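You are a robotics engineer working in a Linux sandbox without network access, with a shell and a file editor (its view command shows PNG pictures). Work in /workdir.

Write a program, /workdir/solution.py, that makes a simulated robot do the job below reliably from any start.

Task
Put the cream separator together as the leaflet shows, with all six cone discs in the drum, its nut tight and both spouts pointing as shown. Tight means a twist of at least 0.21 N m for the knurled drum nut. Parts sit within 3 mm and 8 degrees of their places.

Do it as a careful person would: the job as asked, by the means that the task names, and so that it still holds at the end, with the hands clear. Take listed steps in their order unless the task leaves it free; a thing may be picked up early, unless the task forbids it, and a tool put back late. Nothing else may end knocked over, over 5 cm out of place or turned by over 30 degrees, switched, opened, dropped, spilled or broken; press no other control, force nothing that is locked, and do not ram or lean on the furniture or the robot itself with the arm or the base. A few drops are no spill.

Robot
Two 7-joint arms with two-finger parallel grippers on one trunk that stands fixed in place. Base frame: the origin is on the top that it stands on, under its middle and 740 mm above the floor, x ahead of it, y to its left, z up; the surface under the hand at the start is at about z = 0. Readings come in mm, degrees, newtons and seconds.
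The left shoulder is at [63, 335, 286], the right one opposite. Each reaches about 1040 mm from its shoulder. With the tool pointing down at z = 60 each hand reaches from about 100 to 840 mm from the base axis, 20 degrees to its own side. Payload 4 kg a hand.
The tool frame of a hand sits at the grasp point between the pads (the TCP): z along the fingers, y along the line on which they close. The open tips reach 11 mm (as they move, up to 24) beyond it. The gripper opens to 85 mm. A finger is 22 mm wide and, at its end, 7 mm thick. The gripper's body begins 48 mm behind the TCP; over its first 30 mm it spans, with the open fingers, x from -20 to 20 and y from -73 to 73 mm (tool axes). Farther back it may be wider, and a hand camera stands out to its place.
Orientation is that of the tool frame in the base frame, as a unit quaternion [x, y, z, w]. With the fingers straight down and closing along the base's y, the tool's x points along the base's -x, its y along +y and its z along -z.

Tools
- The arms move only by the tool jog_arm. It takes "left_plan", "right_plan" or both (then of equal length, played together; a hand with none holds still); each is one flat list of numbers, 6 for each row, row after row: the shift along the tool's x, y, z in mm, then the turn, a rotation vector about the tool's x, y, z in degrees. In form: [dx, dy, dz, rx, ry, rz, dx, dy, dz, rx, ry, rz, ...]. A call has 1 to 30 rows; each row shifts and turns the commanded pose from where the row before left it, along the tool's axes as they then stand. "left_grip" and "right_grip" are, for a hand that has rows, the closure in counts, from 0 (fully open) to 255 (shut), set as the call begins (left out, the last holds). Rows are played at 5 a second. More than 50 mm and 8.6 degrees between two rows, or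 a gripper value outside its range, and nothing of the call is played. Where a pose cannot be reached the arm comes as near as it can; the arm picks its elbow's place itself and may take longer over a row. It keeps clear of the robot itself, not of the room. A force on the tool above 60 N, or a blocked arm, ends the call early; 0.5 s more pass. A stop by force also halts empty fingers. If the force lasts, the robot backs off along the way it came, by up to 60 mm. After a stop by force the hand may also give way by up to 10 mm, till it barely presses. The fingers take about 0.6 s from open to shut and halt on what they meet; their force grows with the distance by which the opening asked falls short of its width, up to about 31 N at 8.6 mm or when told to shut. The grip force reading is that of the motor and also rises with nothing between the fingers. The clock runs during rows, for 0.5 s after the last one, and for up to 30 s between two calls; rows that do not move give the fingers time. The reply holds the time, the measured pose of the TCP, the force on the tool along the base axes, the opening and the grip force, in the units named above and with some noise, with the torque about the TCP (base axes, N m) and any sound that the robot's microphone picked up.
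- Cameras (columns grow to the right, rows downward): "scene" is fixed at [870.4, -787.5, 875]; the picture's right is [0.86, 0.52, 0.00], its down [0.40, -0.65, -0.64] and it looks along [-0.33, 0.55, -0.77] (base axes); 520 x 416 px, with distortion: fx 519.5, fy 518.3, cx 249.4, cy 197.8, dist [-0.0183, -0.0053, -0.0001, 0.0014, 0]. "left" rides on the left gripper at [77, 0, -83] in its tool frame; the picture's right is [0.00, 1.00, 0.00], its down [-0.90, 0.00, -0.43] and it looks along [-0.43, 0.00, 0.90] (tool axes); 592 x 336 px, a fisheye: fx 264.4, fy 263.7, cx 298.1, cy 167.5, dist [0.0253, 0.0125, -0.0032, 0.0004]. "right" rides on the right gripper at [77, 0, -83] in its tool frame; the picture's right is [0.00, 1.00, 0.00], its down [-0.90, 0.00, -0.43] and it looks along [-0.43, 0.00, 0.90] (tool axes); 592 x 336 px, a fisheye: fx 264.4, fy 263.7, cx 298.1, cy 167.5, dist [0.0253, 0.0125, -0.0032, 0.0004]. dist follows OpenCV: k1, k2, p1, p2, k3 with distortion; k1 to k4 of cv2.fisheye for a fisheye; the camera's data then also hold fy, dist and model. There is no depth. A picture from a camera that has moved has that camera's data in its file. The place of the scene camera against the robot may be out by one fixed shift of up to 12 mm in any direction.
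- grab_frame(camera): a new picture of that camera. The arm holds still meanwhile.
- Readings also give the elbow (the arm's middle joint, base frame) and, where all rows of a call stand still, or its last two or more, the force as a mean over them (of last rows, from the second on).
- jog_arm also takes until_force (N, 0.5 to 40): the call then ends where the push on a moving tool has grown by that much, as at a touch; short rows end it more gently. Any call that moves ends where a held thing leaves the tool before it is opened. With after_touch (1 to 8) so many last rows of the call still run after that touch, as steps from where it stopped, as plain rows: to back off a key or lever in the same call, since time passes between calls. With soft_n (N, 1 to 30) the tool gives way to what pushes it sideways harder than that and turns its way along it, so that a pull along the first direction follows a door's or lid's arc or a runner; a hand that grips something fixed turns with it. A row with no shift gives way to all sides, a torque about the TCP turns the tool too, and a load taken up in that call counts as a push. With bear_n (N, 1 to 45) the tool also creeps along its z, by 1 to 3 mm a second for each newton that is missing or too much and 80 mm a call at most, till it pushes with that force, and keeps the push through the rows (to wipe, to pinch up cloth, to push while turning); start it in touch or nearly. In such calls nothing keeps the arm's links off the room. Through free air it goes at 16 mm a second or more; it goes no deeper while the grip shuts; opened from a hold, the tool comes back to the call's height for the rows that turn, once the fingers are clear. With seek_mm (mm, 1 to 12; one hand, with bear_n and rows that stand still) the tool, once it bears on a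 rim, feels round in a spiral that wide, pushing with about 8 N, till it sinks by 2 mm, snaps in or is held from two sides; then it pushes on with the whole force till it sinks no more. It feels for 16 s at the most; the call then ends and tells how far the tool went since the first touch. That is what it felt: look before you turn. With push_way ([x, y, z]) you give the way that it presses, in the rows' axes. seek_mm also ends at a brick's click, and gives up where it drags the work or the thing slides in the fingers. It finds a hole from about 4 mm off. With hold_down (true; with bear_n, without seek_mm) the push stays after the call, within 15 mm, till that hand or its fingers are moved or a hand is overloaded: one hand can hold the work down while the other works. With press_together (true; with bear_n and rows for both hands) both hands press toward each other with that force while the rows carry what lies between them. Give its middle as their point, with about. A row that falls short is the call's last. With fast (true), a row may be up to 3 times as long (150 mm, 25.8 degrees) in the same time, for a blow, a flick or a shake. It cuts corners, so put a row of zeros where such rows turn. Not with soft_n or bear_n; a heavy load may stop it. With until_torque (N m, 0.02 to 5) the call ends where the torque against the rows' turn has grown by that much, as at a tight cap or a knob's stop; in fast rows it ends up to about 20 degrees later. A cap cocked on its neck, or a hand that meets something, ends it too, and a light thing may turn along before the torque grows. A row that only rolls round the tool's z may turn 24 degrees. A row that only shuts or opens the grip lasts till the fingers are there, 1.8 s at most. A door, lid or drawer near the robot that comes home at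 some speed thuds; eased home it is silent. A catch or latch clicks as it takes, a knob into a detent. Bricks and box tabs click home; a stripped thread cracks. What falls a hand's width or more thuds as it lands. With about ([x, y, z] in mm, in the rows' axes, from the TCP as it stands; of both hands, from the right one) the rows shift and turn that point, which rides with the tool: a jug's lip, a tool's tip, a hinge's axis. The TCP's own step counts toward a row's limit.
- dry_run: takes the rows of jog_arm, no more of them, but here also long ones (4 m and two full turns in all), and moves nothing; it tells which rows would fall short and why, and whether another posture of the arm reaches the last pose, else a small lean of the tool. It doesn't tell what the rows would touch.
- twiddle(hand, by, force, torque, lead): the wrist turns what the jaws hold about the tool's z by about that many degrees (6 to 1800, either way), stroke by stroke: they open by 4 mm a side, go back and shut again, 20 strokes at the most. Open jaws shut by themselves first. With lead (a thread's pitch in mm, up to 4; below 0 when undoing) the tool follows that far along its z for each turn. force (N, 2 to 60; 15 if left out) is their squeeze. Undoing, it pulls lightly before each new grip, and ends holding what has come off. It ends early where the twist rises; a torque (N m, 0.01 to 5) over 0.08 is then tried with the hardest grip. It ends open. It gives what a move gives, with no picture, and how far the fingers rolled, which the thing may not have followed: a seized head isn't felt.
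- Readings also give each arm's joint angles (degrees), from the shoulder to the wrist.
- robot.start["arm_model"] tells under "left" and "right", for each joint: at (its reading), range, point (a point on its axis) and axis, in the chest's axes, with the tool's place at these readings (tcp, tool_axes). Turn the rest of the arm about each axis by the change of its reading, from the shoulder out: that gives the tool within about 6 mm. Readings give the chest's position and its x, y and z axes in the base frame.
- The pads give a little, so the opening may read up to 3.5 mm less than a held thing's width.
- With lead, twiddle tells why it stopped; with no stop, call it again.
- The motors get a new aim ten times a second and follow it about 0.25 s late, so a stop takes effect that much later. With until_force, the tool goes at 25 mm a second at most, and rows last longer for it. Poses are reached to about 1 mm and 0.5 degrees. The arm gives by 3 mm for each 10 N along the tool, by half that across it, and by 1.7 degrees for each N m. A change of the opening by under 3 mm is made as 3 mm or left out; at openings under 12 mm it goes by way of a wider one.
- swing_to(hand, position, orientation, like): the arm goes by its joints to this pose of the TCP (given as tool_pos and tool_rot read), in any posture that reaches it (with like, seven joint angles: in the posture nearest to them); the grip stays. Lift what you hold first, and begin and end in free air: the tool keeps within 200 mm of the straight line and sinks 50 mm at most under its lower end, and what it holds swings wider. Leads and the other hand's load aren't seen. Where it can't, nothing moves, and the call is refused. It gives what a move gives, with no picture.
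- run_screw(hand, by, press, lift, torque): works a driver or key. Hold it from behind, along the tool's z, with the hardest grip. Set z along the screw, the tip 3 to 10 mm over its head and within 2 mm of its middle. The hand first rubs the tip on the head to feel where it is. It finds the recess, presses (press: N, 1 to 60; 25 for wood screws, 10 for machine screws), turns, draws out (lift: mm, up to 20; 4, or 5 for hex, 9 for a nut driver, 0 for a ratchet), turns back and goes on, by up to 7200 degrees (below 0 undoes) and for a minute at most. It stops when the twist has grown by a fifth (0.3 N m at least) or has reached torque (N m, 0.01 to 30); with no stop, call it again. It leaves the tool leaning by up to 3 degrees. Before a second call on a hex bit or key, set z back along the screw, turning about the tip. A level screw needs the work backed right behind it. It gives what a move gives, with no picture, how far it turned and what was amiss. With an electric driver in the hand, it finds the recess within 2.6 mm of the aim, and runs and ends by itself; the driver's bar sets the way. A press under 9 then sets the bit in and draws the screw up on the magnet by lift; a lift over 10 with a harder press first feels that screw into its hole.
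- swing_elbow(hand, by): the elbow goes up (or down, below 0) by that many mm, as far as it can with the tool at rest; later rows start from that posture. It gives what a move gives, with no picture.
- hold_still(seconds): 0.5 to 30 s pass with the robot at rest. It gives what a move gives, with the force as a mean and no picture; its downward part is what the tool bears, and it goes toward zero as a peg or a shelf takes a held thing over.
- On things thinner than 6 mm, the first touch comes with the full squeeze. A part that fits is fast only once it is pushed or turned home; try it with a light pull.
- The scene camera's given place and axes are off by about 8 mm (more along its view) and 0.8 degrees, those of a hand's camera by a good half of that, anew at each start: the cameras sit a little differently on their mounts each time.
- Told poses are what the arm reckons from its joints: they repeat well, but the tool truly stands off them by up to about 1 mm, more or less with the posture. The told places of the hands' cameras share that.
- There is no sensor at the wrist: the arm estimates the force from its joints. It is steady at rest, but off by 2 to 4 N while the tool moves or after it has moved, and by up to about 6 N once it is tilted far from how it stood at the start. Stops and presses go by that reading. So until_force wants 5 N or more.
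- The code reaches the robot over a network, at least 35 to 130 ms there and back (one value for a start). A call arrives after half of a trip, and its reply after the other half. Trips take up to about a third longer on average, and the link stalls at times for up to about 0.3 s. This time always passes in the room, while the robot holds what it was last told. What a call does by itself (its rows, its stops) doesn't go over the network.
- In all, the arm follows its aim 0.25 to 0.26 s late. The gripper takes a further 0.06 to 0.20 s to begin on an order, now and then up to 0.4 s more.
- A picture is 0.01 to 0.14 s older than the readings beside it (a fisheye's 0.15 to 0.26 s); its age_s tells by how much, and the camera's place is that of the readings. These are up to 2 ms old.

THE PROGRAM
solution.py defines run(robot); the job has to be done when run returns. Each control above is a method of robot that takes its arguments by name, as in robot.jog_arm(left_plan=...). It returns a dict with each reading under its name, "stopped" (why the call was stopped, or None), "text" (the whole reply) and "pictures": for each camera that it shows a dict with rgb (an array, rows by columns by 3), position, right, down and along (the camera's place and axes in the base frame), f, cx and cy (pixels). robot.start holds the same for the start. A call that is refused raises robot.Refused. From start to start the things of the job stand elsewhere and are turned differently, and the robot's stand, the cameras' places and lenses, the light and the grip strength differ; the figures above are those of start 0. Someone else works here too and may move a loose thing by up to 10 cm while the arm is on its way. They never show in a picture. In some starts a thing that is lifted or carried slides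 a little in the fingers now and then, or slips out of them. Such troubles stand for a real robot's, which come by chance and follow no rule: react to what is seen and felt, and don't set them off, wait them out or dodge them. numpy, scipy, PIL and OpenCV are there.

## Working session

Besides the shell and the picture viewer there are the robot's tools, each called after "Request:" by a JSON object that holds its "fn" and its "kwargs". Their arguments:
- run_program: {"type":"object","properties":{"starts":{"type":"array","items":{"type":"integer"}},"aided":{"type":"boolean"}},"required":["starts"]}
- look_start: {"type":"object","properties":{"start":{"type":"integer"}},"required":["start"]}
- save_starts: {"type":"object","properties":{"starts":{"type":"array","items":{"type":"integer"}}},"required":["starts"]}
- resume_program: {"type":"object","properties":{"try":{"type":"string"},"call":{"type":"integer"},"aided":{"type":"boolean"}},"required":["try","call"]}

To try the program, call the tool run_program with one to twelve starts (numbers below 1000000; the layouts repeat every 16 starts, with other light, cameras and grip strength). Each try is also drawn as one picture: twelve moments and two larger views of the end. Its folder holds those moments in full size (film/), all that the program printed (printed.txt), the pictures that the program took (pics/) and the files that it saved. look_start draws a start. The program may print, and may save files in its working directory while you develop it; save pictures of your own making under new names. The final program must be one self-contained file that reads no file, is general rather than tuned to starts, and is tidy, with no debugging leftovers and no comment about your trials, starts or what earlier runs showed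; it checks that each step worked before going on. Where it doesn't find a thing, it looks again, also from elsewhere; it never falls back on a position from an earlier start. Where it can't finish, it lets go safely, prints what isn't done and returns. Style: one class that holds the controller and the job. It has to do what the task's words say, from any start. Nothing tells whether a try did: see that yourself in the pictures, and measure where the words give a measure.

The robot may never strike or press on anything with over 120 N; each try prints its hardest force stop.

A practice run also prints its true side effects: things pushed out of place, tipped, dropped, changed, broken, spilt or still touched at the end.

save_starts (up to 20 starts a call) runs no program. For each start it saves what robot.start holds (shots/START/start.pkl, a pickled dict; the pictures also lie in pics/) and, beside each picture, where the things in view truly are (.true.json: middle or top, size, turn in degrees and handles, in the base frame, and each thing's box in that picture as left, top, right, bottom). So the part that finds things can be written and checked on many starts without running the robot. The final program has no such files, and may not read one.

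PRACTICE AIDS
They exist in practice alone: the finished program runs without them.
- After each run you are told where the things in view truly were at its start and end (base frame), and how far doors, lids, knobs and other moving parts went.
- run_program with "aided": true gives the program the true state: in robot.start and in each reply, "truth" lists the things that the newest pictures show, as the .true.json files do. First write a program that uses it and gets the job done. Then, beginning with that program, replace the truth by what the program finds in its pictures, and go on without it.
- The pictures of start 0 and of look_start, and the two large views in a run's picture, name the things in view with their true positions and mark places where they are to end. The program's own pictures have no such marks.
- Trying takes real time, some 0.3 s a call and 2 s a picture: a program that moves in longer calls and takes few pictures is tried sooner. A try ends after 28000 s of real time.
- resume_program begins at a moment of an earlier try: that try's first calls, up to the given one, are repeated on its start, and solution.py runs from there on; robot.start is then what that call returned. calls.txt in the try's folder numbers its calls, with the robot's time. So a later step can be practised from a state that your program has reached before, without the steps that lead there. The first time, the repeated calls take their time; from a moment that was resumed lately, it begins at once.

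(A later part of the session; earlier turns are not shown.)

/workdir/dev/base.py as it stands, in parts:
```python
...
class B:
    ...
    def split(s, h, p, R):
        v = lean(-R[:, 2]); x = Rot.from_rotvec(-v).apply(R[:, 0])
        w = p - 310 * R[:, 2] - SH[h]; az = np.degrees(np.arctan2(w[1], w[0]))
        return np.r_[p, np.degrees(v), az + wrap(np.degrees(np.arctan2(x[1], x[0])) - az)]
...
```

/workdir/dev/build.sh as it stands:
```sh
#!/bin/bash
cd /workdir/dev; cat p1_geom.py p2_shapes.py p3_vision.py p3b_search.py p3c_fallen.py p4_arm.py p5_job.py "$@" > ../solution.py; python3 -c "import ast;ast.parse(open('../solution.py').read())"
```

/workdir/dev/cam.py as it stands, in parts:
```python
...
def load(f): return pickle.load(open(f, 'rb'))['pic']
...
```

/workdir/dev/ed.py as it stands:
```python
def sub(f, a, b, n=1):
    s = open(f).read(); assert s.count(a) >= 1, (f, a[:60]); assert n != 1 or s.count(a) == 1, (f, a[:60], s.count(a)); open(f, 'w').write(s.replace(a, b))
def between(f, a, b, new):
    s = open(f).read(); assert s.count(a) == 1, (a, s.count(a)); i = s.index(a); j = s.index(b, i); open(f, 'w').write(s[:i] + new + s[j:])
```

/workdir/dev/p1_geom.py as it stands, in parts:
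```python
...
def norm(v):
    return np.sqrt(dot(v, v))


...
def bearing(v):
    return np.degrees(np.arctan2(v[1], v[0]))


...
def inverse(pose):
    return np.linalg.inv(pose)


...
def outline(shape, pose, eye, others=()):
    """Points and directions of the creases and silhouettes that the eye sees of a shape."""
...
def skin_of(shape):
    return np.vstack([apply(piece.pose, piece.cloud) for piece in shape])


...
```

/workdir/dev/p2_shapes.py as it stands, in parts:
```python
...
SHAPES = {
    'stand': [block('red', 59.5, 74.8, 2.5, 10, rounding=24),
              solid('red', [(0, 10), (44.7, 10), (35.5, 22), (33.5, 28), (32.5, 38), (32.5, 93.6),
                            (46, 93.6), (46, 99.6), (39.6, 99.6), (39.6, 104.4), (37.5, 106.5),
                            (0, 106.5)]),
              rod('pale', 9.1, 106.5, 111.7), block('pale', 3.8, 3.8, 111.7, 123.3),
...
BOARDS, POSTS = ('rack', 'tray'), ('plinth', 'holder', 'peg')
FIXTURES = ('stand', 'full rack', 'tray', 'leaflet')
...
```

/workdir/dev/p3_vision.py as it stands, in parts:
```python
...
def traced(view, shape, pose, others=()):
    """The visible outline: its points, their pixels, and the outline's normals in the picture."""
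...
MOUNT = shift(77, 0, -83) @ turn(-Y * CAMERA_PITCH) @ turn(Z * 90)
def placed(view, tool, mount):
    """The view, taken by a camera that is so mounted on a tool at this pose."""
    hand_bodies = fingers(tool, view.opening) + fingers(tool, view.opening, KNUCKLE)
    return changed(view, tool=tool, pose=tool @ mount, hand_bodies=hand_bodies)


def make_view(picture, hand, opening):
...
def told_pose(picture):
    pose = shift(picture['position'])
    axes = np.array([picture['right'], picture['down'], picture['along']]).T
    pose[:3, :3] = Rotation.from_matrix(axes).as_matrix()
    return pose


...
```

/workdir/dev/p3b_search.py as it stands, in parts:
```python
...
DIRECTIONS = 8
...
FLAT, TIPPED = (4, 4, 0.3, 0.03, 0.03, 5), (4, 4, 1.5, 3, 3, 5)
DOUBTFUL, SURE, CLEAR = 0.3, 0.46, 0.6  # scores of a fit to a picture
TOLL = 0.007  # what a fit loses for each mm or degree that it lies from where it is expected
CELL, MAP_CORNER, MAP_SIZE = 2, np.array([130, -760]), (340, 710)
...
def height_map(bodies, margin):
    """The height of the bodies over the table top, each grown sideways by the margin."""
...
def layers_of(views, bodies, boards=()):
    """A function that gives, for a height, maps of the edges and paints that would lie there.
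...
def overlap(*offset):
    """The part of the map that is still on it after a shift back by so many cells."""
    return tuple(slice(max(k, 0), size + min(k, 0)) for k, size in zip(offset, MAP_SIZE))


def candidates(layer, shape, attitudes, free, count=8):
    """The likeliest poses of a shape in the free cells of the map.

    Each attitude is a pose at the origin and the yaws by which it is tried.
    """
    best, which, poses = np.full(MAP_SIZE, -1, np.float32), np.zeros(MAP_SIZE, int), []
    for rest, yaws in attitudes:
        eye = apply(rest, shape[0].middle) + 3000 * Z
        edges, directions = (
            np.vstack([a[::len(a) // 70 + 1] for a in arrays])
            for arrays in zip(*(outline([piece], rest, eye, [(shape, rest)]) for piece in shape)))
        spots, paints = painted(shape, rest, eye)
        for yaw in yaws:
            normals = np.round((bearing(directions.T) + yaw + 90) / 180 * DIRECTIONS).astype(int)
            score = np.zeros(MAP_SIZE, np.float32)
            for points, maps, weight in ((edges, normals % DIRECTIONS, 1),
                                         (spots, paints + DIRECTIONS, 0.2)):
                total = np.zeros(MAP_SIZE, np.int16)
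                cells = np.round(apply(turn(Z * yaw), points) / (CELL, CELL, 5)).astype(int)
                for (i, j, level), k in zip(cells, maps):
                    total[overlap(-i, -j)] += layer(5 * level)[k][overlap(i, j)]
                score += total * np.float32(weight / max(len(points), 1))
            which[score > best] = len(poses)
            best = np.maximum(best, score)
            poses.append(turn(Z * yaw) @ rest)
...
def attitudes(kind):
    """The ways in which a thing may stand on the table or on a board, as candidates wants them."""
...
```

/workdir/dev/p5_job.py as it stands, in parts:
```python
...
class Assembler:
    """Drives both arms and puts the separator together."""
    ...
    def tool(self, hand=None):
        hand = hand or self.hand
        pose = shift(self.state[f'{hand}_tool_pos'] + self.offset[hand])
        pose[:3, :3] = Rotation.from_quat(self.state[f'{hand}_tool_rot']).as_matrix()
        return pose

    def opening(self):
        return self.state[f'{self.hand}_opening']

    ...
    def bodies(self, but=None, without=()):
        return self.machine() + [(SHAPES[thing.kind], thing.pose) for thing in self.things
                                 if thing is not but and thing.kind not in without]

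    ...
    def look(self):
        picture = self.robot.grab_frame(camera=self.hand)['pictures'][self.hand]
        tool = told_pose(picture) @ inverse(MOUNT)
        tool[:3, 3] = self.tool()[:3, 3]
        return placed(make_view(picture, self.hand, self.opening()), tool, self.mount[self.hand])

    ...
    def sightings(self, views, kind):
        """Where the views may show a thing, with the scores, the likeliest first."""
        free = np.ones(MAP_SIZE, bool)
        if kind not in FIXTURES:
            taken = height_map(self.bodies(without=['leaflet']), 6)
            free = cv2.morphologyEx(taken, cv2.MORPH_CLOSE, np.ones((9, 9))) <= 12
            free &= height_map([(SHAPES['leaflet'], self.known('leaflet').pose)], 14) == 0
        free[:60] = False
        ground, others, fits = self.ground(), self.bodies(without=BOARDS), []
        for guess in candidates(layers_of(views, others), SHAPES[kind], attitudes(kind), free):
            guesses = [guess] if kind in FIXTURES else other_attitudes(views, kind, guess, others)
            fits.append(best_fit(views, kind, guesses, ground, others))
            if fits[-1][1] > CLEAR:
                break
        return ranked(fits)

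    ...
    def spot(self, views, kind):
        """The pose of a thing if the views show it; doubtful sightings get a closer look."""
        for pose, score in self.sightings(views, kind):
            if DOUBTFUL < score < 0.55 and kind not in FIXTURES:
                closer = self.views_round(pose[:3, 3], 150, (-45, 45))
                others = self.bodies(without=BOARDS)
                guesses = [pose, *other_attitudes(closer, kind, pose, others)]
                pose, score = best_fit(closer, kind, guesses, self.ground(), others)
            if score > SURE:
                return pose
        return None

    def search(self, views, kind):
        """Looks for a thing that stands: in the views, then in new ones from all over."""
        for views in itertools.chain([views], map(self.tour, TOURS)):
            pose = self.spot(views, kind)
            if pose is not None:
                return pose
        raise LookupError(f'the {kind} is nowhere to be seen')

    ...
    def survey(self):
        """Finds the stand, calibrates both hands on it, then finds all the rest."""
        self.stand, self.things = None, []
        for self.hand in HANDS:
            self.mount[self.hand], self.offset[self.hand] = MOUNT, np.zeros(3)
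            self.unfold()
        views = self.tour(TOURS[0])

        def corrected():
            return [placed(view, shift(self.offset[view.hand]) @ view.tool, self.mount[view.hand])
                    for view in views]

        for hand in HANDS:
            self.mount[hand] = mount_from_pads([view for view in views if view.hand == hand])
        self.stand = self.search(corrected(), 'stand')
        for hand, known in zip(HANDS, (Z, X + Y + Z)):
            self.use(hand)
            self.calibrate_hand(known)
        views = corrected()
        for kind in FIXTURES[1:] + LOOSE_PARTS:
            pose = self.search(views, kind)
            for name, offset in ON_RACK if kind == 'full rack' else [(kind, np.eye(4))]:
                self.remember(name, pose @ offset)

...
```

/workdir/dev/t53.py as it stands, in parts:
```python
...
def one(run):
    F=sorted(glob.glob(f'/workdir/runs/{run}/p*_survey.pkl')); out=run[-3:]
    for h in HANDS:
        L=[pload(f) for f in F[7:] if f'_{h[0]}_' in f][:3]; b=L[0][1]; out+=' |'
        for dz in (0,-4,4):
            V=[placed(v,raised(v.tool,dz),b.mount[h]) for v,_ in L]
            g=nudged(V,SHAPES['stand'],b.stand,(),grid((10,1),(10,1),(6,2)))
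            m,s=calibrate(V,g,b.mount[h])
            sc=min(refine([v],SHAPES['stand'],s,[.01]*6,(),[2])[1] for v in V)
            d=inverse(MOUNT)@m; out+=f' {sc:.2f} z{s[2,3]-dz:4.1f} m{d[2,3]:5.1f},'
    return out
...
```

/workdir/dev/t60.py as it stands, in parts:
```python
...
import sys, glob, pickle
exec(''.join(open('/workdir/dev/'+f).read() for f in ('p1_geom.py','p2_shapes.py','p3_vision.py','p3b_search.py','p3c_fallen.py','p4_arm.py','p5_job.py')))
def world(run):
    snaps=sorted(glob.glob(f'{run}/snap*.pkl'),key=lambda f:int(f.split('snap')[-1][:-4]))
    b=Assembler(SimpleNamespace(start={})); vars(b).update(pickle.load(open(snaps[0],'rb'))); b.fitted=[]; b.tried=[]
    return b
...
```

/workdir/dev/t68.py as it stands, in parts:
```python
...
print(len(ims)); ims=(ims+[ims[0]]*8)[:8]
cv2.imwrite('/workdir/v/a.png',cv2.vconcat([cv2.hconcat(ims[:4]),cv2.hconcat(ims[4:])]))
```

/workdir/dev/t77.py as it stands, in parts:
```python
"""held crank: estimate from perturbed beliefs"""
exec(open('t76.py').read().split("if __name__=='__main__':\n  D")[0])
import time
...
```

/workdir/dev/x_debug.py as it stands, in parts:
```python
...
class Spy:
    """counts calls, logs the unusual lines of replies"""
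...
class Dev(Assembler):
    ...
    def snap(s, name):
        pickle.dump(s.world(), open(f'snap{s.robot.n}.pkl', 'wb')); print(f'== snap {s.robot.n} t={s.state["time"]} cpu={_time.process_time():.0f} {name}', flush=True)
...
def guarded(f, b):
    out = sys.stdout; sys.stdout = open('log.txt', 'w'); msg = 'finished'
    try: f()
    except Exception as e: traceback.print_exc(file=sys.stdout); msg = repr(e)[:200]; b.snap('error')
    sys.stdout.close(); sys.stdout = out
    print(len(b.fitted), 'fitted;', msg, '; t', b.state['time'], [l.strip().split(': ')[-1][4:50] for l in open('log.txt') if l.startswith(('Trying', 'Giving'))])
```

```bash
cd /workdir/dev; ls -d ../runs/*/p0004_l_survey.pkl | wc -l; cat > t90.py <<'E'
"""rank of the true leaflet among the candidates, by paint weight"""
import sys, glob, pickle, re, os
src=''.join(open('/workdir/dev/'+f).read() for f in ('p1_geom.py','p2_shapes.py','p3_vision.py','p3b_search.py','p3c_fallen.py','p4_arm.py','p5_job.py'))
exec(src.replace('(spots, paints + DIRECTIONS, 0.2)','(spots, paints + DIRECTIONS, PW[0])'))
PW=[0.2]
def survey_of(run):
    snaps=sorted(glob.glob(run+'/snap*.pkl'),key=lambda f:int(re.search(r'snap(\d+)',f)[1]))
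    w=pickle.load(open(snaps[0],'rb'))
    if len(w['things'])<20: return None
    views=[]
    for f in sorted(glob.glob(run+'/p*_survey.pkl'))[:7]:
        d=pickle.load(open(f,'rb')); h=d['hand']
        tool=told_pose(d['pic'])@inverse(MOUNT); tool[:3,3]=d['read'][h+'_tool_pos']+w['offset'][h]
        views.append(placed(make_view(d['pic'],h,d['read'][h+'_opening']),tool,w['mount'][h]))
    return views,w
if __name__=='__main__':
    runs=sorted(os.path.dirname(f) for f in glob.glob('/workdir/runs/0[5-7]*/p0004_l_survey.pkl'))[int(sys.argv[1])::int(sys.argv[2])]
    for run in runs:
        r=survey_of(run)
        if not r: continue
        views,w=r; true=[t for t in w['things'] if t.kind=='leaflet'][0].pose
        before=[t.kind for t in w['things']].index('leaflet')
        others=[(SHAPES['stand'],w['stand'])]+[(SHAPES[t.kind],t.pose) for t in w['things'][:before] if t.kind not in BOARDS]
        layer=layers_of(views,others); free=np.ones(MAP_SIZE,bool); free[:60]=False; out=[]
        for PW[0] in (0.2,0.5,1,2):
            C=list(candidates(layer,SHAPES['leaflet'],attitudes('leaflet'),free,30))
            d=[norm((c-true)[:2,3]) for c in C]
            k=next((i for i,x in enumerate(d) if x<8),99); out.append(k+1)
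        print(os.path.basename(run),out,flush=True)
E
export OMP_NUM_THREADS=1 OPENBLAS_NUM_THREADS=1; (timeout 200 python3 t90.py 0 8 > /tmp/a0 2>&1 & timeout 200 python3 t90.py 3 8 > /tmp/a1 2>&1; wait); cat /tmp/a0 /tmp/a1
```

```text
262
Traceback (most recent call last):
  File "/workdir/dev/t90.py", line 19, in <module>
    r=survey_of(run)
  File "/workdir/dev/t90.py", line 13, in survey_of
    tool=told_pose(d['pic'])@inverse(MOUNT); tool[:3,3]=d['read'][h+'_tool_pos']+w['offset'][h]
                                                                                 ~^^^^^^^^^^
KeyError: 'offset'
Traceback (most recent call last):
  File "/workdir/dev/t90.py", line 19, in <module>
    r=survey_of(run)
  File "/workdir/dev/t90.py", line 13, in survey_of
    tool=told_pose(d['pic'])@inverse(MOUNT); tool[:3,3]=d['read'][h+'_tool_pos']+w['offset'][h]
                                                                                 ~^^^^^^^^^^
KeyError: 'offset'
```

```bash
cd /workdir/dev; sed -i "s/if len(w\['things'\])<20: return None/if len(w['things'])<20 or 'offset' not in w: return None/" t90.py
export OMP_NUM_THREADS=1 OPENBLAS_NUM_THREADS=1; (timeout 300 python3 t90.py 0 6 > /tmp/a0 2>&1 & timeout 300 python3 t90.py 3 6 > /tmp/a1 2>&1; wait); cat /tmp/a0 /tmp/a1
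```

```text
055_start151 [5, 3, 3, 8]
055_start167 [3, 4, 4, 7]
056_start165 [10, 5, 3, 11]
057_start172 [5, 4, 10, 18]
057_start178 [4, 1, 1, 4]
058_start179 [1, 2, 4, 12]
058_start186 [4, 1, 1, 1]
059_start191 [6, 2, 6, 12]
059_start197 [1, 1, 2, 4]
060_start191 [3, 2, 8, 15]
061_start123 [3, 2, 2, 5]
061_start212 [3, 2, 2, 5]
062_start216 [3, 2, 3, 4]
063_start216 [3, 2, 2, 4]
063_start225 [11, 3, 3, 5]
065_start231 [5, 2, 3, 7]
065_start237 [2, 2, 2, 2]
066_start243 [1, 1, 1, 2]
066_start249 [1, 2, 2, 2]
068_start255 [1, 2, 9, 16]
069_start261 [4, 3, 4, 11]
069_start267 [2, 1, 1, 5]
072_start273 [4, 1, 3, 3]
072_start279 [3, 3, 2, 2]
055_start164 [4, 2, 3, 5]
056_start162 [2, 1, 2, 4]
056_start170 [5, 2, 2, 2]
057_start175 [15, 8, 17, 23]
057_start181 [100, 100, 100, 100]
058_start183 [17, 3, 3, 9]
058_start189 [1, 1, 1, 1]
059_start194 [15, 4, 1, 3]
059_start204 [2, 2, 3, 4]
060_start207 [7, 5, 8, 14]
061_start208 [1, 1, 3, 7]
062_start212 [6, 5, 5, 12]
062_start220 [3, 2, 4, 9]
065_start228 [5, 2, 2, 3]
065_start234 [3, 3, 3, 7]
066_start240 [1, 1, 1, 1]
066_start246 [1, 1, 1, 3]
068_start252 [4, 3, 4, 10]
068_start258 [6, 2, 4, 6]
069_start264 [1, 2, 2, 3]
069_start270 [1, 3, 3, 5]
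072_start276 [11, 3, 4, 6]
072_start282 [9, 6, 6, 11]
```

```bash
cd /workdir/dev; python3 - <<'E'
from ed import sub, between
sub('p3b_search.py', '''def candidates(layer, shape, attitudes, free, count=8):''', '''def room_for(shape, taken):
    """The cells of the map at which a shape would stand mostly clear of those that are taken."""
    cells = np.round(skin_of(shape)[::40, :2] / CELL).astype(int)
    covered = np.zeros(MAP_SIZE, np.int16)
    for i, j in cells:
        covered[overlap(-i, -j)] += taken[overlap(i, j)]
    return covered < 0.1 * len(cells)


def candidates(layer, shape, attitudes, free, count=8):''')
sub('p5_job.py', '''        free = np.ones(MAP_SIZE, bool)
        if kind not in FIXTURES:
            taken = height_map(self.bodies(without=['leaflet']), 6)
            free = cv2''', '''        taken = height_map(self.bodies(without=['leaflet']), 6)
        if kind in FIXTURES:
            free = room_for(SHAPES[kind], taken > 0)
        else:
            free = cv2''')
E
cat > t91.py <<'E'
"""first-tour sightings of the fixtures with the current code"""
exec(open('/workdir/dev/t90.py').read().split("if __name__")[0])
import time
def trial(views,w,kind):
    b=Assembler.__new__(Assembler); vars(b).update(w); b.fitted=[]
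    name={'full rack':'rack'}.get(kind,kind); kinds=[t.kind for t in w['things']]; true=w['things'][kinds.index(name)].pose
    b.things=w['things'][:kinds.index(name)]
    n=[]; bf=best_fit
    def spy(*a):
        r=bf(*a); n.append(r); return r
    globals()['best_fit']=spy
    try: fits=b.sightings(views,kind)
    finally: globals()['best_fit']=bf
    good=[i for i,(p,s) in enumerate(n) if norm((p-true)[:2,3])<8]
    false=max([s for p,s in n if norm((p-true)[:2,3])>=8],default=0)
    return f'{kind} rank {good[0]+1 if good else 99} true {max([n[i][1] for i in good],default=0):.2f} false {false:.2f} off {norm((fits[0][0]-true)[:2,3]):.0f}'
if __name__=='__main__':
    runs=sorted(os.path.dirname(f) for f in glob.glob('/workdir/runs/0[5-7]*/p0004_l_survey.pkl'))[int(sys.argv[1])::int(sys.argv[2])]
    for run in runs:
        r=survey_of(run)
        if r: t=time.time(); print(os.path.basename(run),*(trial(*r,k) for k in sys.argv[3].split(',')),f'{time.time()-t:.1f}s',sep=' | ',flush=True)
E
export OMP_NUM_THREADS=1 OPENBLAS_NUM_THREADS=1; (timeout 400 python3 t91.py 0 6 leaflet > /tmp/a0 2>&1 & timeout 400 python3 t91.py 3 6 leaflet > /tmp/a1 2>&1; wait); cat /tmp/a0 /tmp/a1; python3 -c "
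exec(open('/workdir/dev/t90.py').read().split('if __name__')[0])
print({k:len(skin_of(SHAPES[k])) for k in FIXTURES})"
```

```text
055_start151 | leaflet rank 1 true 0.76 false 0.00 off 0 | 5.5s
055_start167 | leaflet rank 1 true 0.74 false 0.00 off 0 | 5.5s
056_start165 | leaflet rank 1 true 0.81 false 0.00 off 1 | 5.8s
057_start172 | leaflet rank 1 true 0.67 false 0.00 off 0 | 5.2s
057_start178 | leaflet rank 1 true 0.67 false 0.00 off 0 | 5.5s
058_start179 | leaflet rank 1 true 0.68 false 0.00 off 0 | 5.7s
058_start186 | leaflet rank 1 true 0.78 false 0.00 off 0 | 5.1s
059_start191 | leaflet rank 1 true 0.77 false 0.00 off 0 | 5.3s
059_start197 | leaflet rank 1 true 0.74 false 0.00 off 0 | 5.4s
060_start191 | leaflet rank 1 true 0.76 false 0.00 off 0 | 5.7s
061_start123 | leaflet rank 1 true 0.78 false 0.00 off 0 | 5.6s
061_start212 | leaflet rank 1 true 0.81 false 0.00 off 0 | 5.7s
062_start216 | leaflet rank 1 true 0.64 false 0.00 off 0 | 5.5s
063_start216 | leaflet rank 1 true 0.65 false 0.00 off 0 | 5.9s
063_start225 | leaflet rank 1 true 0.77 false 0.00 off 0 | 5.8s
065_start231 | leaflet rank 1 true 0.77 false 0.00 off 0 | 6.5s
065_start237 | leaflet rank 1 true 0.76 false 0.00 off 0 | 5.8s
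066_start243 | leaflet rank 1 true 0.70 false 0.00 off 0 | 5.5s
066_start249 | leaflet rank 1 true 0.67 false 0.00 off 0 | 5.4s
068_start255 | leaflet rank 1 true 0.76 false 0.00 off 0 | 5.2s
069_start261 | leaflet rank 1 true 0.78 false 0.00 off 0 | 5.5s
069_start267 | leaflet rank 1 true 0.79 false 0.00 off 0 | 5.7s
072_start273 | leaflet rank 1 true 0.76 false 0.00 off 0 | 5.7s
072_start279 | leaflet rank 1 true 0.79 false 0.00 off 0 | 5.4s
055_start164 | leaflet rank 1 true 0.75 false 0.00 off 0 | 5.4s
056_start162 | leaflet rank 1 true 0.68 false 0.00 off 0 | 5.8s
056_start170 | leaflet rank 1 true 0.77 false 0.00 off 0 | 5.7s
057_start175 | leaflet rank 1 true 0.74 false 0.00 off 0 | 5.3s
057_start181 | leaflet rank 99 true 0.00 false 0.76 off 10 | 5.0s
058_start183 | leaflet rank 1 true 0.71 false 0.00 off 1 | 5.0s
058_start189 | leaflet rank 1 true 0.81 false 0.00 off 0 | 5.5s
059_start194 | leaflet rank 1 true 0.66 false 0.00 off 3 | 5.2s
059_start204 | leaflet rank 1 true 0.69 false 0.00 off 0 | 5.1s
060_start207 | leaflet rank 1 true 0.74 false 0.00 off 0 | 5.4s
061_start208 | leaflet rank 1 true 0.69 false 0.00 off 0 | 5.4s
062_start212 | leaflet rank 1 true 0.80 false 0.00 off 0 | 5.6s
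062_start220 | leaflet rank 1 true 0.72 false 0.00 off 0 | 5.3s
065_start228 | leaflet rank 1 true 0.76 false 0.00 off 0 | 5.7s
065_start234 | leaflet rank 1 true 0.77 false 0.00 off 0 | 6.1s
066_start240 | leaflet rank 1 true 0.65 false 0.00 off 0 | 6.2s
066_start246 | leaflet rank 1 true 0.64 false 0.00 off 0 | 5.8s
068_start252 | leaflet rank 1 true 0.67 false 0.00 off 0 | 5.2s
068_start258 | leaflet rank 1 true 0.63 false 0.00 off 0 | 5.1s
069_start264 | leaflet rank 1 true 0.63 false 0.00 off 0 | 5.6s
069_start270 | leaflet rank 1 true 0.79 false 0.00 off 0 | 5.7s
072_start276 | leaflet rank 1 true 0.79 false 0.00 off 7 | 5.4s
072_start282 | leaflet rank 1 true 0.77 false 0.00 off 1 | 5.5s
{'stand': 9773, 'full rack': 26403, 'tray': 14675, 'leaflet': 17547}
```

```bash
cd /workdir; python3 - <<'E'
import glob,re,collections,numpy as np
T=collections.defaultdict(list)
for f in sorted(glob.glob('runs/04[6-9]_*/log.txt')+glob.glob('runs/0[5-7]*_*/log.txt')):
    t=open(f).read()
    if 'survey' not in t or 'fit stand' not in t: continue
    t=t.split('== snap')[0]
    k=collections.defaultdict(list)
    for m in re.finditer(r'fit ([a-z ]+) ([\d.-]+) \[([^\]]*)\]',t): k[m[1]].append((float(m[2]),np.array(m[3].split(),float)))
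    for a,v in k.items():
        s,p=max(v,key=lambda x:x[0]); false=[x[0] for x in v if np.linalg.norm(x[1][:2]-p[:2])>15]
        if false: T[a].append((s,max(false),f.split('/')[1]))
for a,v in T.items():
    if a=='leaflet': continue
    print(a,len(v),'closest margins',[(s,x,r) for s,x,r in sorted(v,key=lambda r:r[0]-r[1])[:4]],'\n    highest false',sorted([x for _,x,_ in v])[-6:])
E
grep -l "fit tray" runs/0[5-7]*/log.txt | while read f; do n=$(grep -c "fit tray" $f); [ $n -gt 8 ] && { echo $f; grep "fit tray" $f; }; done
```

```text
drum nut 30 closest margins [(0.59, 0.52, '069_start262'), (0.56, 0.46, '066_start247'), (0.58, 0.46, '055_start151'), (0.58, 0.46, '068_start252')] 
    highest false [0.45, 0.46, 0.46, 0.46, 0.48, 0.52]
tray 50 closest margins [(0.49, 0.47, '065_start234'), (0.48, 0.45, '055_start167'), (0.54, 0.5, '046_start106'), (0.51, 0.47, '049_start122')] 
    highest false [0.49, 0.5, 0.5, 0.5, 0.5, 0.51]
float chamber 25 closest margins [(0.52, 0.32, '053_start145'), (0.56, 0.36, '050_start130'), (0.59, 0.37, '049_start124'), (0.56, 0.34, '061_start214')] 
    highest false [0.34, 0.35, 0.35, 0.36, 0.37, 0.39]
drum bottom 49 closest margins [(0.63, 0.48, '053_start149'), (0.56, 0.37, '063_start226'), (0.56, 0.34, '059_start194'), (0.58, 0.32, '054_start152')] 
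    highest false [0.35, 0.35, 0.37, 0.39, 0.46, 0.48]
stand 25 closest margins [(0.5, 0.3, '068_start252'), (0.53, 0.32, '053_start145'), (0.51, 0.27, '065_start231'), (0.51, 0.26, '054_start156')] 
    highest false [0.29, 0.3, 0.3, 0.31, 0.32, 0.32]
cream spout 18 closest margins [(0.57, 0.37, '062_start220'), (0.57, 0.31, '049_start124'), (0.57, 0.26, '063_start217'), (0.56, 0.25, '057_start173')] 
    highest false [0.25, 0.25, 0.26, 0.26, 0.31, 0.37]
milk tank 19 closest margins [(0.55, 0.34, '066_start241'), (0.57, 0.33, '068_start257'), (0.56, 0.32, '057_start177'), (0.56, 0.32, '068_start253')] 
    highest false [0.33, 0.33, 0.33, 0.34, 0.34, 0.34]
drum hood 10 closest margins [(0.58, 0.48, '049_start124'), (0.59, 0.45, '058_start188'), (0.57, 0.31, '057_start178'), (0.56, 0.29, '050_start130')] 
    highest false [0.29, 0.3, 0.3, 0.31, 0.45, 0.48]
crank 1 closest margins [(0.59, 0.36, '058_start184')] 
    highest false [0.36]
```

```bash
cd /workdir/dev; export OMP_NUM_THREADS=1 OPENBLAS_NUM_THREADS=1; (timeout 400 python3 t91.py 1 8 "tray,full rack" > /tmp/a0 2>&1 & timeout 400 python3 t91.py 5 8 "tray,full rack" > /tmp/a1 2>&1; wait); cat /tmp/a0 /tmp/a1
```

```text
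055_start166 | tray rank 1 true 0.66 false 0.00 off 0 | full rack rank 1 true 0.77 false 0.00 off 0 | 4.2s
056_start168 | tray rank 1 true 0.58 false 0.38 off 0 | full rack rank 1 true 0.77 false 0.00 off 0 | 4.4s
057_start175 | tray rank 1 true 0.62 false 0.00 off 0 | full rack rank 1 true 0.82 false 0.00 off 0 | 3.9s
058_start175 | tray rank 1 true 0.63 false 0.00 off 0 | full rack rank 1 true 0.82 false 0.00 off 0 | 3.9s
058_start187 | tray rank 1 true 0.73 false 0.00 off 0 | full rack rank 1 true 0.78 false 0.00 off 0 | 4.0s
059_start194 | tray rank 1 true 0.63 false 0.00 off 0 | full rack rank 1 true 0.67 false 0.00 off 0 | 4.1s
060_start190 | tray rank 1 true 0.62 false 0.00 off 0 | full rack rank 1 true 0.84 false 0.00 off 0 | 4.1s
061_start205 | tray rank 1 true 0.61 false 0.00 off 0 | full rack rank 1 true 0.82 false 0.00 off 0 | 4.3s
062_start212 | tray rank 1 true 0.66 false 0.00 off 0 | full rack rank 1 true 0.82 false 0.00 off 0 | 4.1s
063_start215 | tray rank 1 true 0.53 false 0.42 off 0 | full rack rank 1 true 0.86 false 0.00 off 0 | 4.2s
063_start226 | tray rank 1 true 0.60 false 0.35 off 0 | full rack rank 1 true 0.81 false 0.00 off 0 | 3.9s
065_start234 | tray rank 99 true 0.00 false 0.47 off 533 | full rack rank 1 true 0.83 false 0.00 off 0 | 4.0s
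066_start242 | tray rank 1 true 0.59 false 0.34 off 0 | full rack rank 1 true 0.77 false 0.00 off 0 | 4.1s
066_start250 | tray rank 1 true 0.64 false 0.00 off 0 | full rack rank 1 true 0.84 false 0.00 off 0 | 4.0s
068_start258 | tray rank 1 true 0.58 false 0.34 off 0 | full rack rank 1 true 0.79 false 0.00 off 0 | 4.1s
069_start266 | tray rank 1 true 0.66 false 0.00 off 0 | full rack rank 1 true 0.77 false 0.00 off 0 | 3.9s
072_start274 | tray rank 1 true 0.56 false 0.33 off 0 | full rack rank 1 true 0.75 false 0.00 off 0 | 4.0s
072_start282 | tray rank 1 true 0.64 false 0.00 off 0 | full rack rank 1 true 0.80 false 0.00 off 0 | 3.7s
055_start162 | tray rank 1 true 0.61 false 0.00 off 0 | full rack rank 1 true 0.81 false 0.00 off 0 | 4.3s
056_start162 | tray rank 1 true 0.61 false 0.00 off 0 | full rack rank 1 true 0.81 false 0.00 off 0 | 4.1s
057_start171 | tray rank 1 true 0.69 false 0.00 off 0 | full rack rank 1 true 0.82 false 0.00 off 0 | 4.0s
057_start179 | tray rank 1 true 0.64 false 0.00 off 0 | full rack rank 1 true 0.73 false 0.00 off 0 | 4.0s
058_start183 | tray rank 1 true 0.54 false 0.34 off 0 | full rack rank 1 true 0.72 false 0.00 off 0 | 4.3s
059_start190 | tray rank 1 true 0.63 false 0.00 off 0 | full rack rank 1 true 0.83 false 0.00 off 0 | 4.1s
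059_start198 | tray rank 1 true 0.64 false 0.00 off 0 | full rack rank 1 true 0.78 false 0.00 off 0 | 4.0s
060_start207 | tray rank 1 true 0.64 false 0.00 off 0 | full rack rank 1 true 0.79 false 0.00 off 0 | 4.2s
061_start211 | tray rank 1 true 0.65 false 0.00 off 0 | full rack rank 1 true 0.83 false 0.00 off 0 | 4.2s
062_start217 | tray rank 1 true 0.66 false 0.00 off 0 | full rack rank 1 true 0.76 false 0.00 off 0 | 4.2s
065_start230 | tray rank 1 true 0.72 false 0.00 off 0 | full rack rank 1 true 0.74 false 0.00 off 0 | 4.0s
065_start238 | tray rank 1 true 0.60 false 0.44 off 0 | full rack rank 1 true 0.79 false 0.00 off 0 | 4.2s
066_start246 | tray rank 1 true 0.67 false 0.00 off 0 | full rack rank 1 true 0.78 false 0.00 off 0 | 4.0s
068_start254 | tray rank 1 true 0.64 false 0.00 off 0 | full rack rank 1 true 0.79 false 0.00 off 0 | 4.0s
069_start262 | tray rank 1 true 0.68 false 0.00 off 0 | full rack rank 1 true 0.76 false 0.00 off 0 | 3.7s
069_start270 | tray rank 1 true 0.66 false 0.00 off 0 | full rack rank 1 true 0.80 false 0.00 off 0 | 3.7s
072_start278 | tray rank 1 true 0.67 false 0.00 off 0 | full rack rank 1 true 0.74 false 0.00 off 0 | 3.6s
```

```bash
cd /workdir; grep "fit tray\|fit full" runs/065_start234/log.txt runs/055_start167/log.txt runs/049_start122/log.txt| cut -c1-120; cd dev; cat > t92.py <<'E'
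exec(open('/workdir/dev/t90.py').read().split("if __name__")[0])
run='/workdir/runs/'+sys.argv[1]; views,w=survey_of(run)
b=Assembler.__new__(Assembler); vars(b).update(w); b.fitted=[]; kinds=[t.kind for t in w['things']]; b.things=w['things'][:kinds.index('tray')]
fits=b.sightings(views,'tray')
for p,s in fits: print(p[:3,3].round(),round(bearing(p[:3,0]),1),round(s,2))
ims=[]
for v in views[:3]+views[6:]:
    im=np.clip(v.image,0,255).astype(np.uint8).copy()
    for u in traced(v,SHAPES['tray'],fits[0][0],b.bodies(without=BOARDS))[1][::2]: cv2.circle(im,tuple(np.round(u).astype(int)),0,(0,0,255),-1)
    ims.append(im)
cv2.imwrite('/workdir/v/a.png',np.vstack([np.hstack(ims[:2]),np.hstack(ims[2:])])[...,::-1])
E
python3 t92.py 065_start234
```

```text
runs/065_start234/log.txt:  fit full rack 0.83 [ 542.8 -312.9   -0.4] z[-0. -0.] yaw -0.9
runs/065_start234/log.txt:  fit tray 0.47 [539.7 248.7  -0.4] z[-0. -0.] yaw -5.5
runs/065_start234/log.txt:  fit tray 0.34 [581.3 410.1  -0.1] z[-0.  0.] yaw 0.2
runs/065_start234/log.txt:  fit tray 0.38 [583.  -32.3  -0. ] z[-0.  0.] yaw 0.3
runs/065_start234/log.txt:  fit tray 0.46 [ 582.  -344.1   -0.1] z[0. 0.] yaw -0.4
runs/065_start234/log.txt:  fit tray 0.49 [ 582.2 -282.7   -0.1] z[-0.  0.] yaw -0.4
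runs/065_start234/log.txt:  fit tray 0.39 [ 582.  -511.8    0. ] z[0. 0.] yaw -0.0
runs/065_start234/log.txt:  fit tray 0.40 [ 512.6 -343.1    0.1] z[ 0. -0.] yaw -0.9
runs/065_start234/log.txt:  fit tray 0.45 [ 548.8 -343.7    0.1] z[0. 0.] yaw -1.0
runs/055_start167/log.txt:  fit full rack 0.76 [ 546.1 -313.5   -0.3] z[ 0. -0.] yaw -3.7
runs/055_start167/log.txt:  fit tray 0.48 [545.4 257.   -0.2] z[-0. -0.] yaw -2.1
runs/055_start167/log.txt:  fit tray 0.33 [ 580.9 -512.9    0. ] z[-0.  0.] yaw -0.3
runs/055_start167/log.txt:  fit tray 0.26 [580.6 409.2  -0. ] z[-0. -0.] yaw -0.2
runs/055_start167/log.txt:  fit tray 0.29 [580.4 256.3  -0.1] z[-0. -0.] yaw -0.5
runs/055_start167/log.txt:  fit tray 0.40 [ 538.2 -343.7   -0. ] z[0. 0.] yaw -3.7
runs/055_start167/log.txt:  fit tray 0.31 [ 512.3 -341.9   -0. ] z[ 0. -0.] yaw -3.7
runs/055_start167/log.txt:  fit tray 0.38 [580.6 -57.5   0. ] z[0. 0.] yaw -0.1
runs/055_start167/log.txt:  fit tray 0.45 [ 542.2 -282.7   -0. ] z[-0.  0.] yaw -3.6
runs/049_start122/log.txt:  fit full rack 0.81 [ 541.9 -312.3   -0.3] z[ 0. -0.] yaw -0.7
runs/049_start122/log.txt:  fit tray 0.51 [539.3 246.9  -0.2] z[-0. -0.] yaw -5.7
runs/049_start122/log.txt:  fit tray 0.33 [581.3 409.2  -0.1] z[-0.  0.] yaw 0.1
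runs/049_start122/log.txt:  fit tray 0.38 [580.9 -32.7   0. ] z[-0.  0.] yaw -0.1
runs/049_start122/log.txt:  fit tray 0.47 [ 581.1 -281.8   -0. ] z[-0.  0.] yaw -0.1
runs/049_start122/log.txt:  fit tray 0.43 [ 581.2 -343.2   -0. ] z[0. 0.] yaw -0.2
runs/049_start122/log.txt:  fit tray 0.38 [ 581.2 -511.5   -0. ] z[-0.  0.] yaw 0.2
runs/049_start122/log.txt:  fit tray 0.38 [ 511.1 -342.4    0.1] z[ 0. -0.] yaw -0.8
runs/049_start122/log.txt:  fit tray 0.42 [ 547.3 -343.     0.1] z[0. 0.] yaw -0.8
[540. 249.  -0.] -5.5 0.47
[ 581. -593.    0.] -0.6 0.45
[581. 410.  -0.] 0.2 0.34
[582. 312.  -0.] 0.3 0.32
[582. 281.  -0.] 0.3 0.31
[542. 272.  -0.] -5.5 0.31
[569. 246.  -0.] -5.6 0.29
[582. 331.  -0.] 0.2 0.28
```

View /workdir/v/a.png

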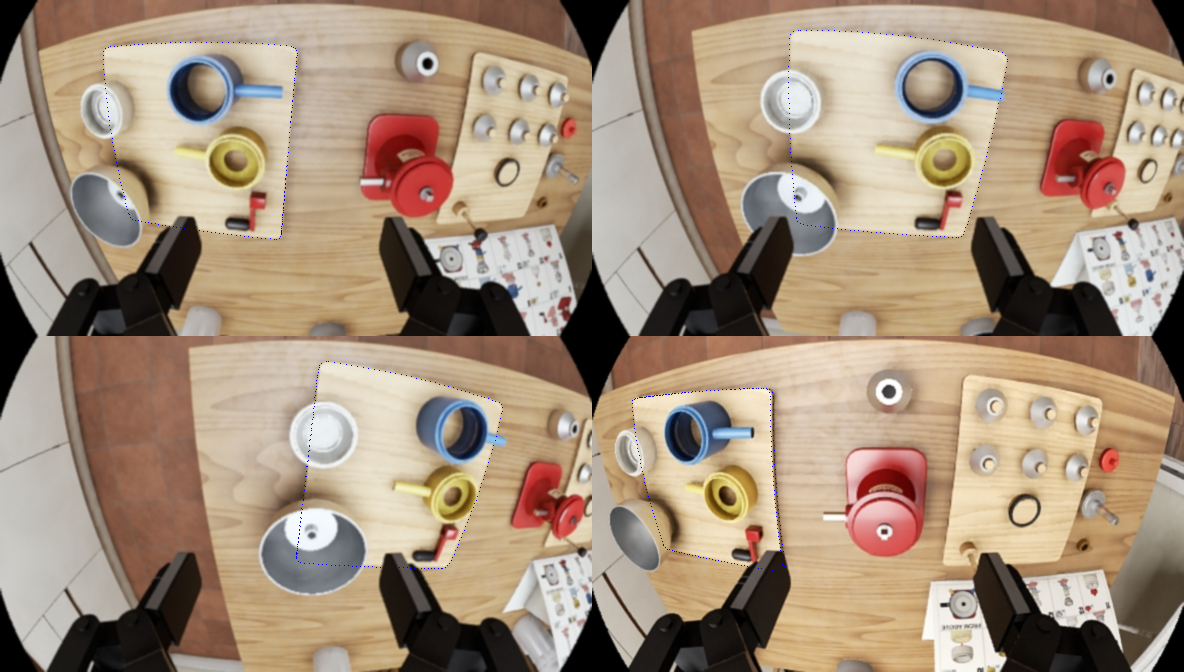

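```bash
cd /workdir; python3 - <<'E'
import glob,re,collections,numpy as np
n=0; bad=[]; firsts=collections.defaultdict(list)
for f in sorted(glob.glob('runs/0[3-7]*_*/log.txt')):
    t=open(f).read()
    if 'survey' not in t or 'fit stand' not in t: continue
    t=t.split('== snap')[0]; n+=1
    for kind in ('stand','full rack','tray'):
        m=re.findall(r'fit '+kind+r' ([\d.-]+) \[([^\]]*)\]',t)
        if not m: continue
        s,p=float(m[0][0]),np.array(m[0][1].split(),float); firsts[kind].append(s)
        best=max(m,key=lambda x:float(x[0]))
        if np.linalg.norm(np.array(best[1].split(),float)[:2]-p[:2])>6: bad.append((f,kind,m[0],best))
print(n); [print(b) for b in bad]
for k,v in firsts.items(): print(k,len(v),sorted(v)[:12])
E
```

```text
262
('runs/033_start28/log.txt', 'tray', ('0.48', '530.  340.7   0. '), ('0.52', ' 582.4 -249.2   -0.1'))
('runs/065_start234/log.txt', 'tray', ('0.47', '539.7 248.7  -0.4'), ('0.49', ' 582.2 -282.7   -0.1'))
stand 262 [0.5, 0.51, 0.51, 0.51, 0.53, 0.53, 0.54, 0.54, 0.54, 0.55, 0.56, 0.56]
full rack 260 [0.6, 0.66, 0.66, 0.67, 0.67, 0.68, 0.68, 0.69, 0.69, 0.7, 0.7, 0.71]
tray 260 [0.43, 0.47, 0.48, 0.48, 0.49, 0.49, 0.5, 0.51, 0.52, 0.52, 0.53, 0.53]
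```

```bash
cd /workdir/dev; python3 - <<'E'
from ed import sub, between
sub('p3b_search.py', "DOUBTFUL, SURE, CLEAR = 0.3, 0.46, 0.6  # scores of a fit to a picture", "DOUBTFUL, FAIR, SURE, CLEAR = 0.3, 0.38, 0.46, 0.6  # scores of a fit to a picture")
sub('p5_job.py', '''            if fits[-1][1] > CLEAR:
                break''', '''            if fits[-1][1] > (FAIR if kind in FIXTURES else CLEAR):
                break''')
sub('p5_job.py', '''        """The pose of a thing if the views show it; doubtful sightings get a closer look."""
''', '''        """The pose of a thing if the views show it; doubtful sightings get a closer look.

        Less is asked of a fixture, as parts that are not known yet cover some of its outline.
        """
''')
sub('p5_job.py', '''            if score > SURE:
                return pose
        return None''', '''            if score > (FAIR if kind in FIXTURES else SURE):
                return pose
        return None''')
E
sed -n '/def sightings/,/return ranked/p' p5_job.py
cat > r_sur.py <<'E'
def run(robot):
    b = Dev(Spy(robot)); guarded(b.survey, b)
    print(*[l for l in open('log.txt') if any(k in l for k in ('fit stand', 'fit full', 'fit tray', 'fit leaflet'))], len(b.things), 'things', b.robot.n, 'calls')
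E
./build.sh x_debug.py r_sur.py
```

```text
    def sightings(self, views, kind):
        """Where the views may show a thing, with the scores, the likeliest first."""
        taken = height_map(self.bodies(without=['leaflet']), 6)
        if kind in FIXTURES:
            free = room_for(SHAPES[kind], taken > 0)
        else:
            free = cv2.morphologyEx(taken, cv2.MORPH_CLOSE, np.ones((9, 9))) <= 12
            free &= height_map([(SHAPES['leaflet'], self.known('leaflet').pose)], 14) == 0
        free[:60] = False
        ground, others, fits = self.ground(), self.bodies(without=BOARDS), []
        for guess in candidates(layers_of(views, others), SHAPES[kind], attitudes(kind), free):
            guesses = [guess] if kind in FIXTURES else other_attitudes(views, kind, guess, others)
            fits.append(best_fit(views, kind, guesses, ground, others))
            if fits[-1][1] > (FAIR if kind in FIXTURES else CLEAR):
                break
        return ranked(fits)
```

Request:
{"fn": "run_program", "kwargs": {"starts": [293,234]}}

```text
start 293: the program ran to its end; ended at 66 s after 30 calls; force stops 0; side effects: none; picture: runs/075_start293/film.png
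truly, at the start (base frame, mm): separator stand middle [509.0, -79.0, 62.0], turned 93.0 degrees; crank middle [431.0, 137.0, 21.0], turned 92.0 degrees; drum bottom middle [401.0, -429.0, 52.0], turned 8.0 degrees; sealing ring middle [505.0, -320.0, 24.0], turned 90.0 degrees; cone disc middle [665.0, -405.0, 29.0], turned 90.0 degrees; cone disc middle [665.0, -320.0, 29.0], turned 90.0 degrees; cone disc middle [665.0, -235.0, 29.0], turned 90.0 degrees; cone disc middle [585.0, -405.0, 29.0], turned 90.0 degrees; cone disc middle [585.0, -320.0, 29.0], turned 90.0 degrees; cone disc middle [585.0, -235.0, 29.0], turned 90.0 degrees; drum hood middle [690.0, -108.0, 25.0], turned 127.0 degrees; skim milk spout middle [638.0, 173.0, 44.0], turned 42.0 degrees; cream spout middle [533.0, 175.0, 31.0], turned 142.0 degrees; float chamber middle [632.0, 433.0, 26.0], turned 9.0 degrees; float middle [498.0, -436.0, 24.0], turned 54.0 degrees; milk tank middle [491.0, 398.0, 51.0], turned 5.0 degrees
truly, at the end (base frame, mm): separator stand middle [509.0, -79.0, 62.0], turned 93.0 degrees; crank middle [431.0, 137.0, 21.0], turned 92.0 degrees; drum bottom middle [401.0, -429.0, 52.0], turned 8.0 degrees; sealing ring middle [505.0, -320.0, 24.0], turned 90.0 degrees; cone disc middle [665.0, -405.0, 29.0], turned 90.0 degrees; cone disc middle [665.0, -320.0, 29.0], turned 90.0 degrees; cone disc middle [665.0, -235.0, 29.0], turned 90.0 degrees; cone disc middle [585.0, -405.0, 29.0], turned 90.0 degrees; cone disc middle [585.0, -320.0, 29.0], turned 90.0 degrees; cone disc middle [585.0, -235.0, 29.0], turned 90.0 degrees; drum hood middle [690.0, -108.0, 25.0], turned 127.0 degrees; skim milk spout middle [638.0, 173.0, 44.0], turned 42.0 degrees; cream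 spout middle [533.0, 175.0, 31.0], turned 142.0 degrees; float chamber middle [632.0, 433.0, 26.0], turned 9.0 degrees; float middle [498.0, -436.0, 24.0], turned 54.0 degrees; milk tank middle [491.0, 398.0, 51.0], turned 5.0 degrees
0 fitted; finished ; t 66.1 []
  fit stand 0.75 [509.5 -89.9   0. ] z[0. 0.] yaw 93.1
   fit full rack 0.82 [ 544.1 -320.3   -0.3] z[ 0. -0.] yaw -0.3
   fit tray 0.75 [526.8 232.1  -0.2] z[-0.  0.] yaw 2.4
   fit leaflet 0.74 [ 329.8 -350.5   -0. ] z[ 0. -0.] yaw -1.5
 28 things 30 calls

start 234: the program ran to its end; ended at 65 s after 30 calls; force stops 0; side effects: none; picture: runs/075_start234/film.png
truly, at the start (base frame, mm): separator stand middle [520.0, -75.0, 62.0], turned 90.0 degrees; crank middle [429.0, 167.0, 21.0], turned 84.0 degrees; drum bottom middle [512.0, -469.0, 42.0], turned 102.0 degrees; sealing ring middle [502.0, -313.0, 24.0], turned 89.0 degrees; cone disc middle [661.0, -400.0, 29.0], turned 89.0 degrees; cone disc middle [662.0, -315.0, 29.0], turned 89.0 degrees; cone disc middle [664.0, -230.0, 29.0], turned 89.0 degrees; cone disc middle [581.0, -399.0, 29.0], turned 89.0 degrees; cone disc middle [582.0, -314.0, 29.0], turned 89.0 degrees; cone disc middle [584.0, -229.0, 29.0], turned 89.0 degrees; drum hood middle [676.0, -90.0, 25.0], turned 121.0 degrees; skim milk spout middle [640.0, 173.0, 44.0], turned 34.0 degrees; cream spout middle [536.0, 190.0, 31.0], turned 134.0 degrees; float chamber middle [621.0, 381.0, 31.0], turned 175.0 degrees; float middle [597.0, -486.0, 14.0], turned 27.0 degrees; milk tank middle [468.0, 393.0, 53.0], turned -117.0 degrees
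truly, at the end (base frame, mm): separator stand middle [520.0, -75.0, 62.0], turned 90.0 degrees; crank middle [429.0, 167.0, 21.0], turned 84.0 degrees; drum bottom middle [512.0, -469.0, 42.0], turned 102.0 degrees; sealing ring middle [502.0, -313.0, 24.0], turned 89.0 degrees; cone disc middle [661.0, -400.0, 29.0], turned 89.0 degrees; cone disc middle [662.0, -315.0, 29.0], turned 89.0 degrees; cone disc middle [664.0, -230.0, 29.0], turned 89.0 degrees; cone disc middle [581.0, -399.0, 29.0], turned 89.0 degrees; cone disc middle [582.0, -314.0, 29.0], turned 89.0 degrees; cone disc middle [584.0, -229.0, 29.0], turned 89.0 degrees; drum hood middle [676.0, -90.0, 25.0], turned 121.0 degrees; skim milk spout middle [640.0, 173.0, 44.0], turned 34.0 degrees; cream spout middle [536.0, 190.0, 31.0], turned 134.0 degrees; float chamber middle [621.0, 381.0, 31.0], turned 175.0 degrees; float middle [597.0, -486.0, 14.0], turned 27.0 degrees; milk tank middle [468.0, 393.0, 53.0], turned -117.0 degrees
0 fitted; finished ; t 64.4 []
  fit stand 0.60 [521.6 -86.8  -0. ] z[-0. -0.] yaw 90.7
   fit full rack 0.83 [ 542.4 -312.3   -0.4] z[ 0. -0.] yaw -1.0
   fit tray 0.46 [540.1 248.5  -0.3] z[-0. -0.] yaw -5.5
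   fit leaflet 0.78 [ 337.4 -377.2   -0. ] z[ 0. -0.] yaw -0.8
 28 things 30 calls
```

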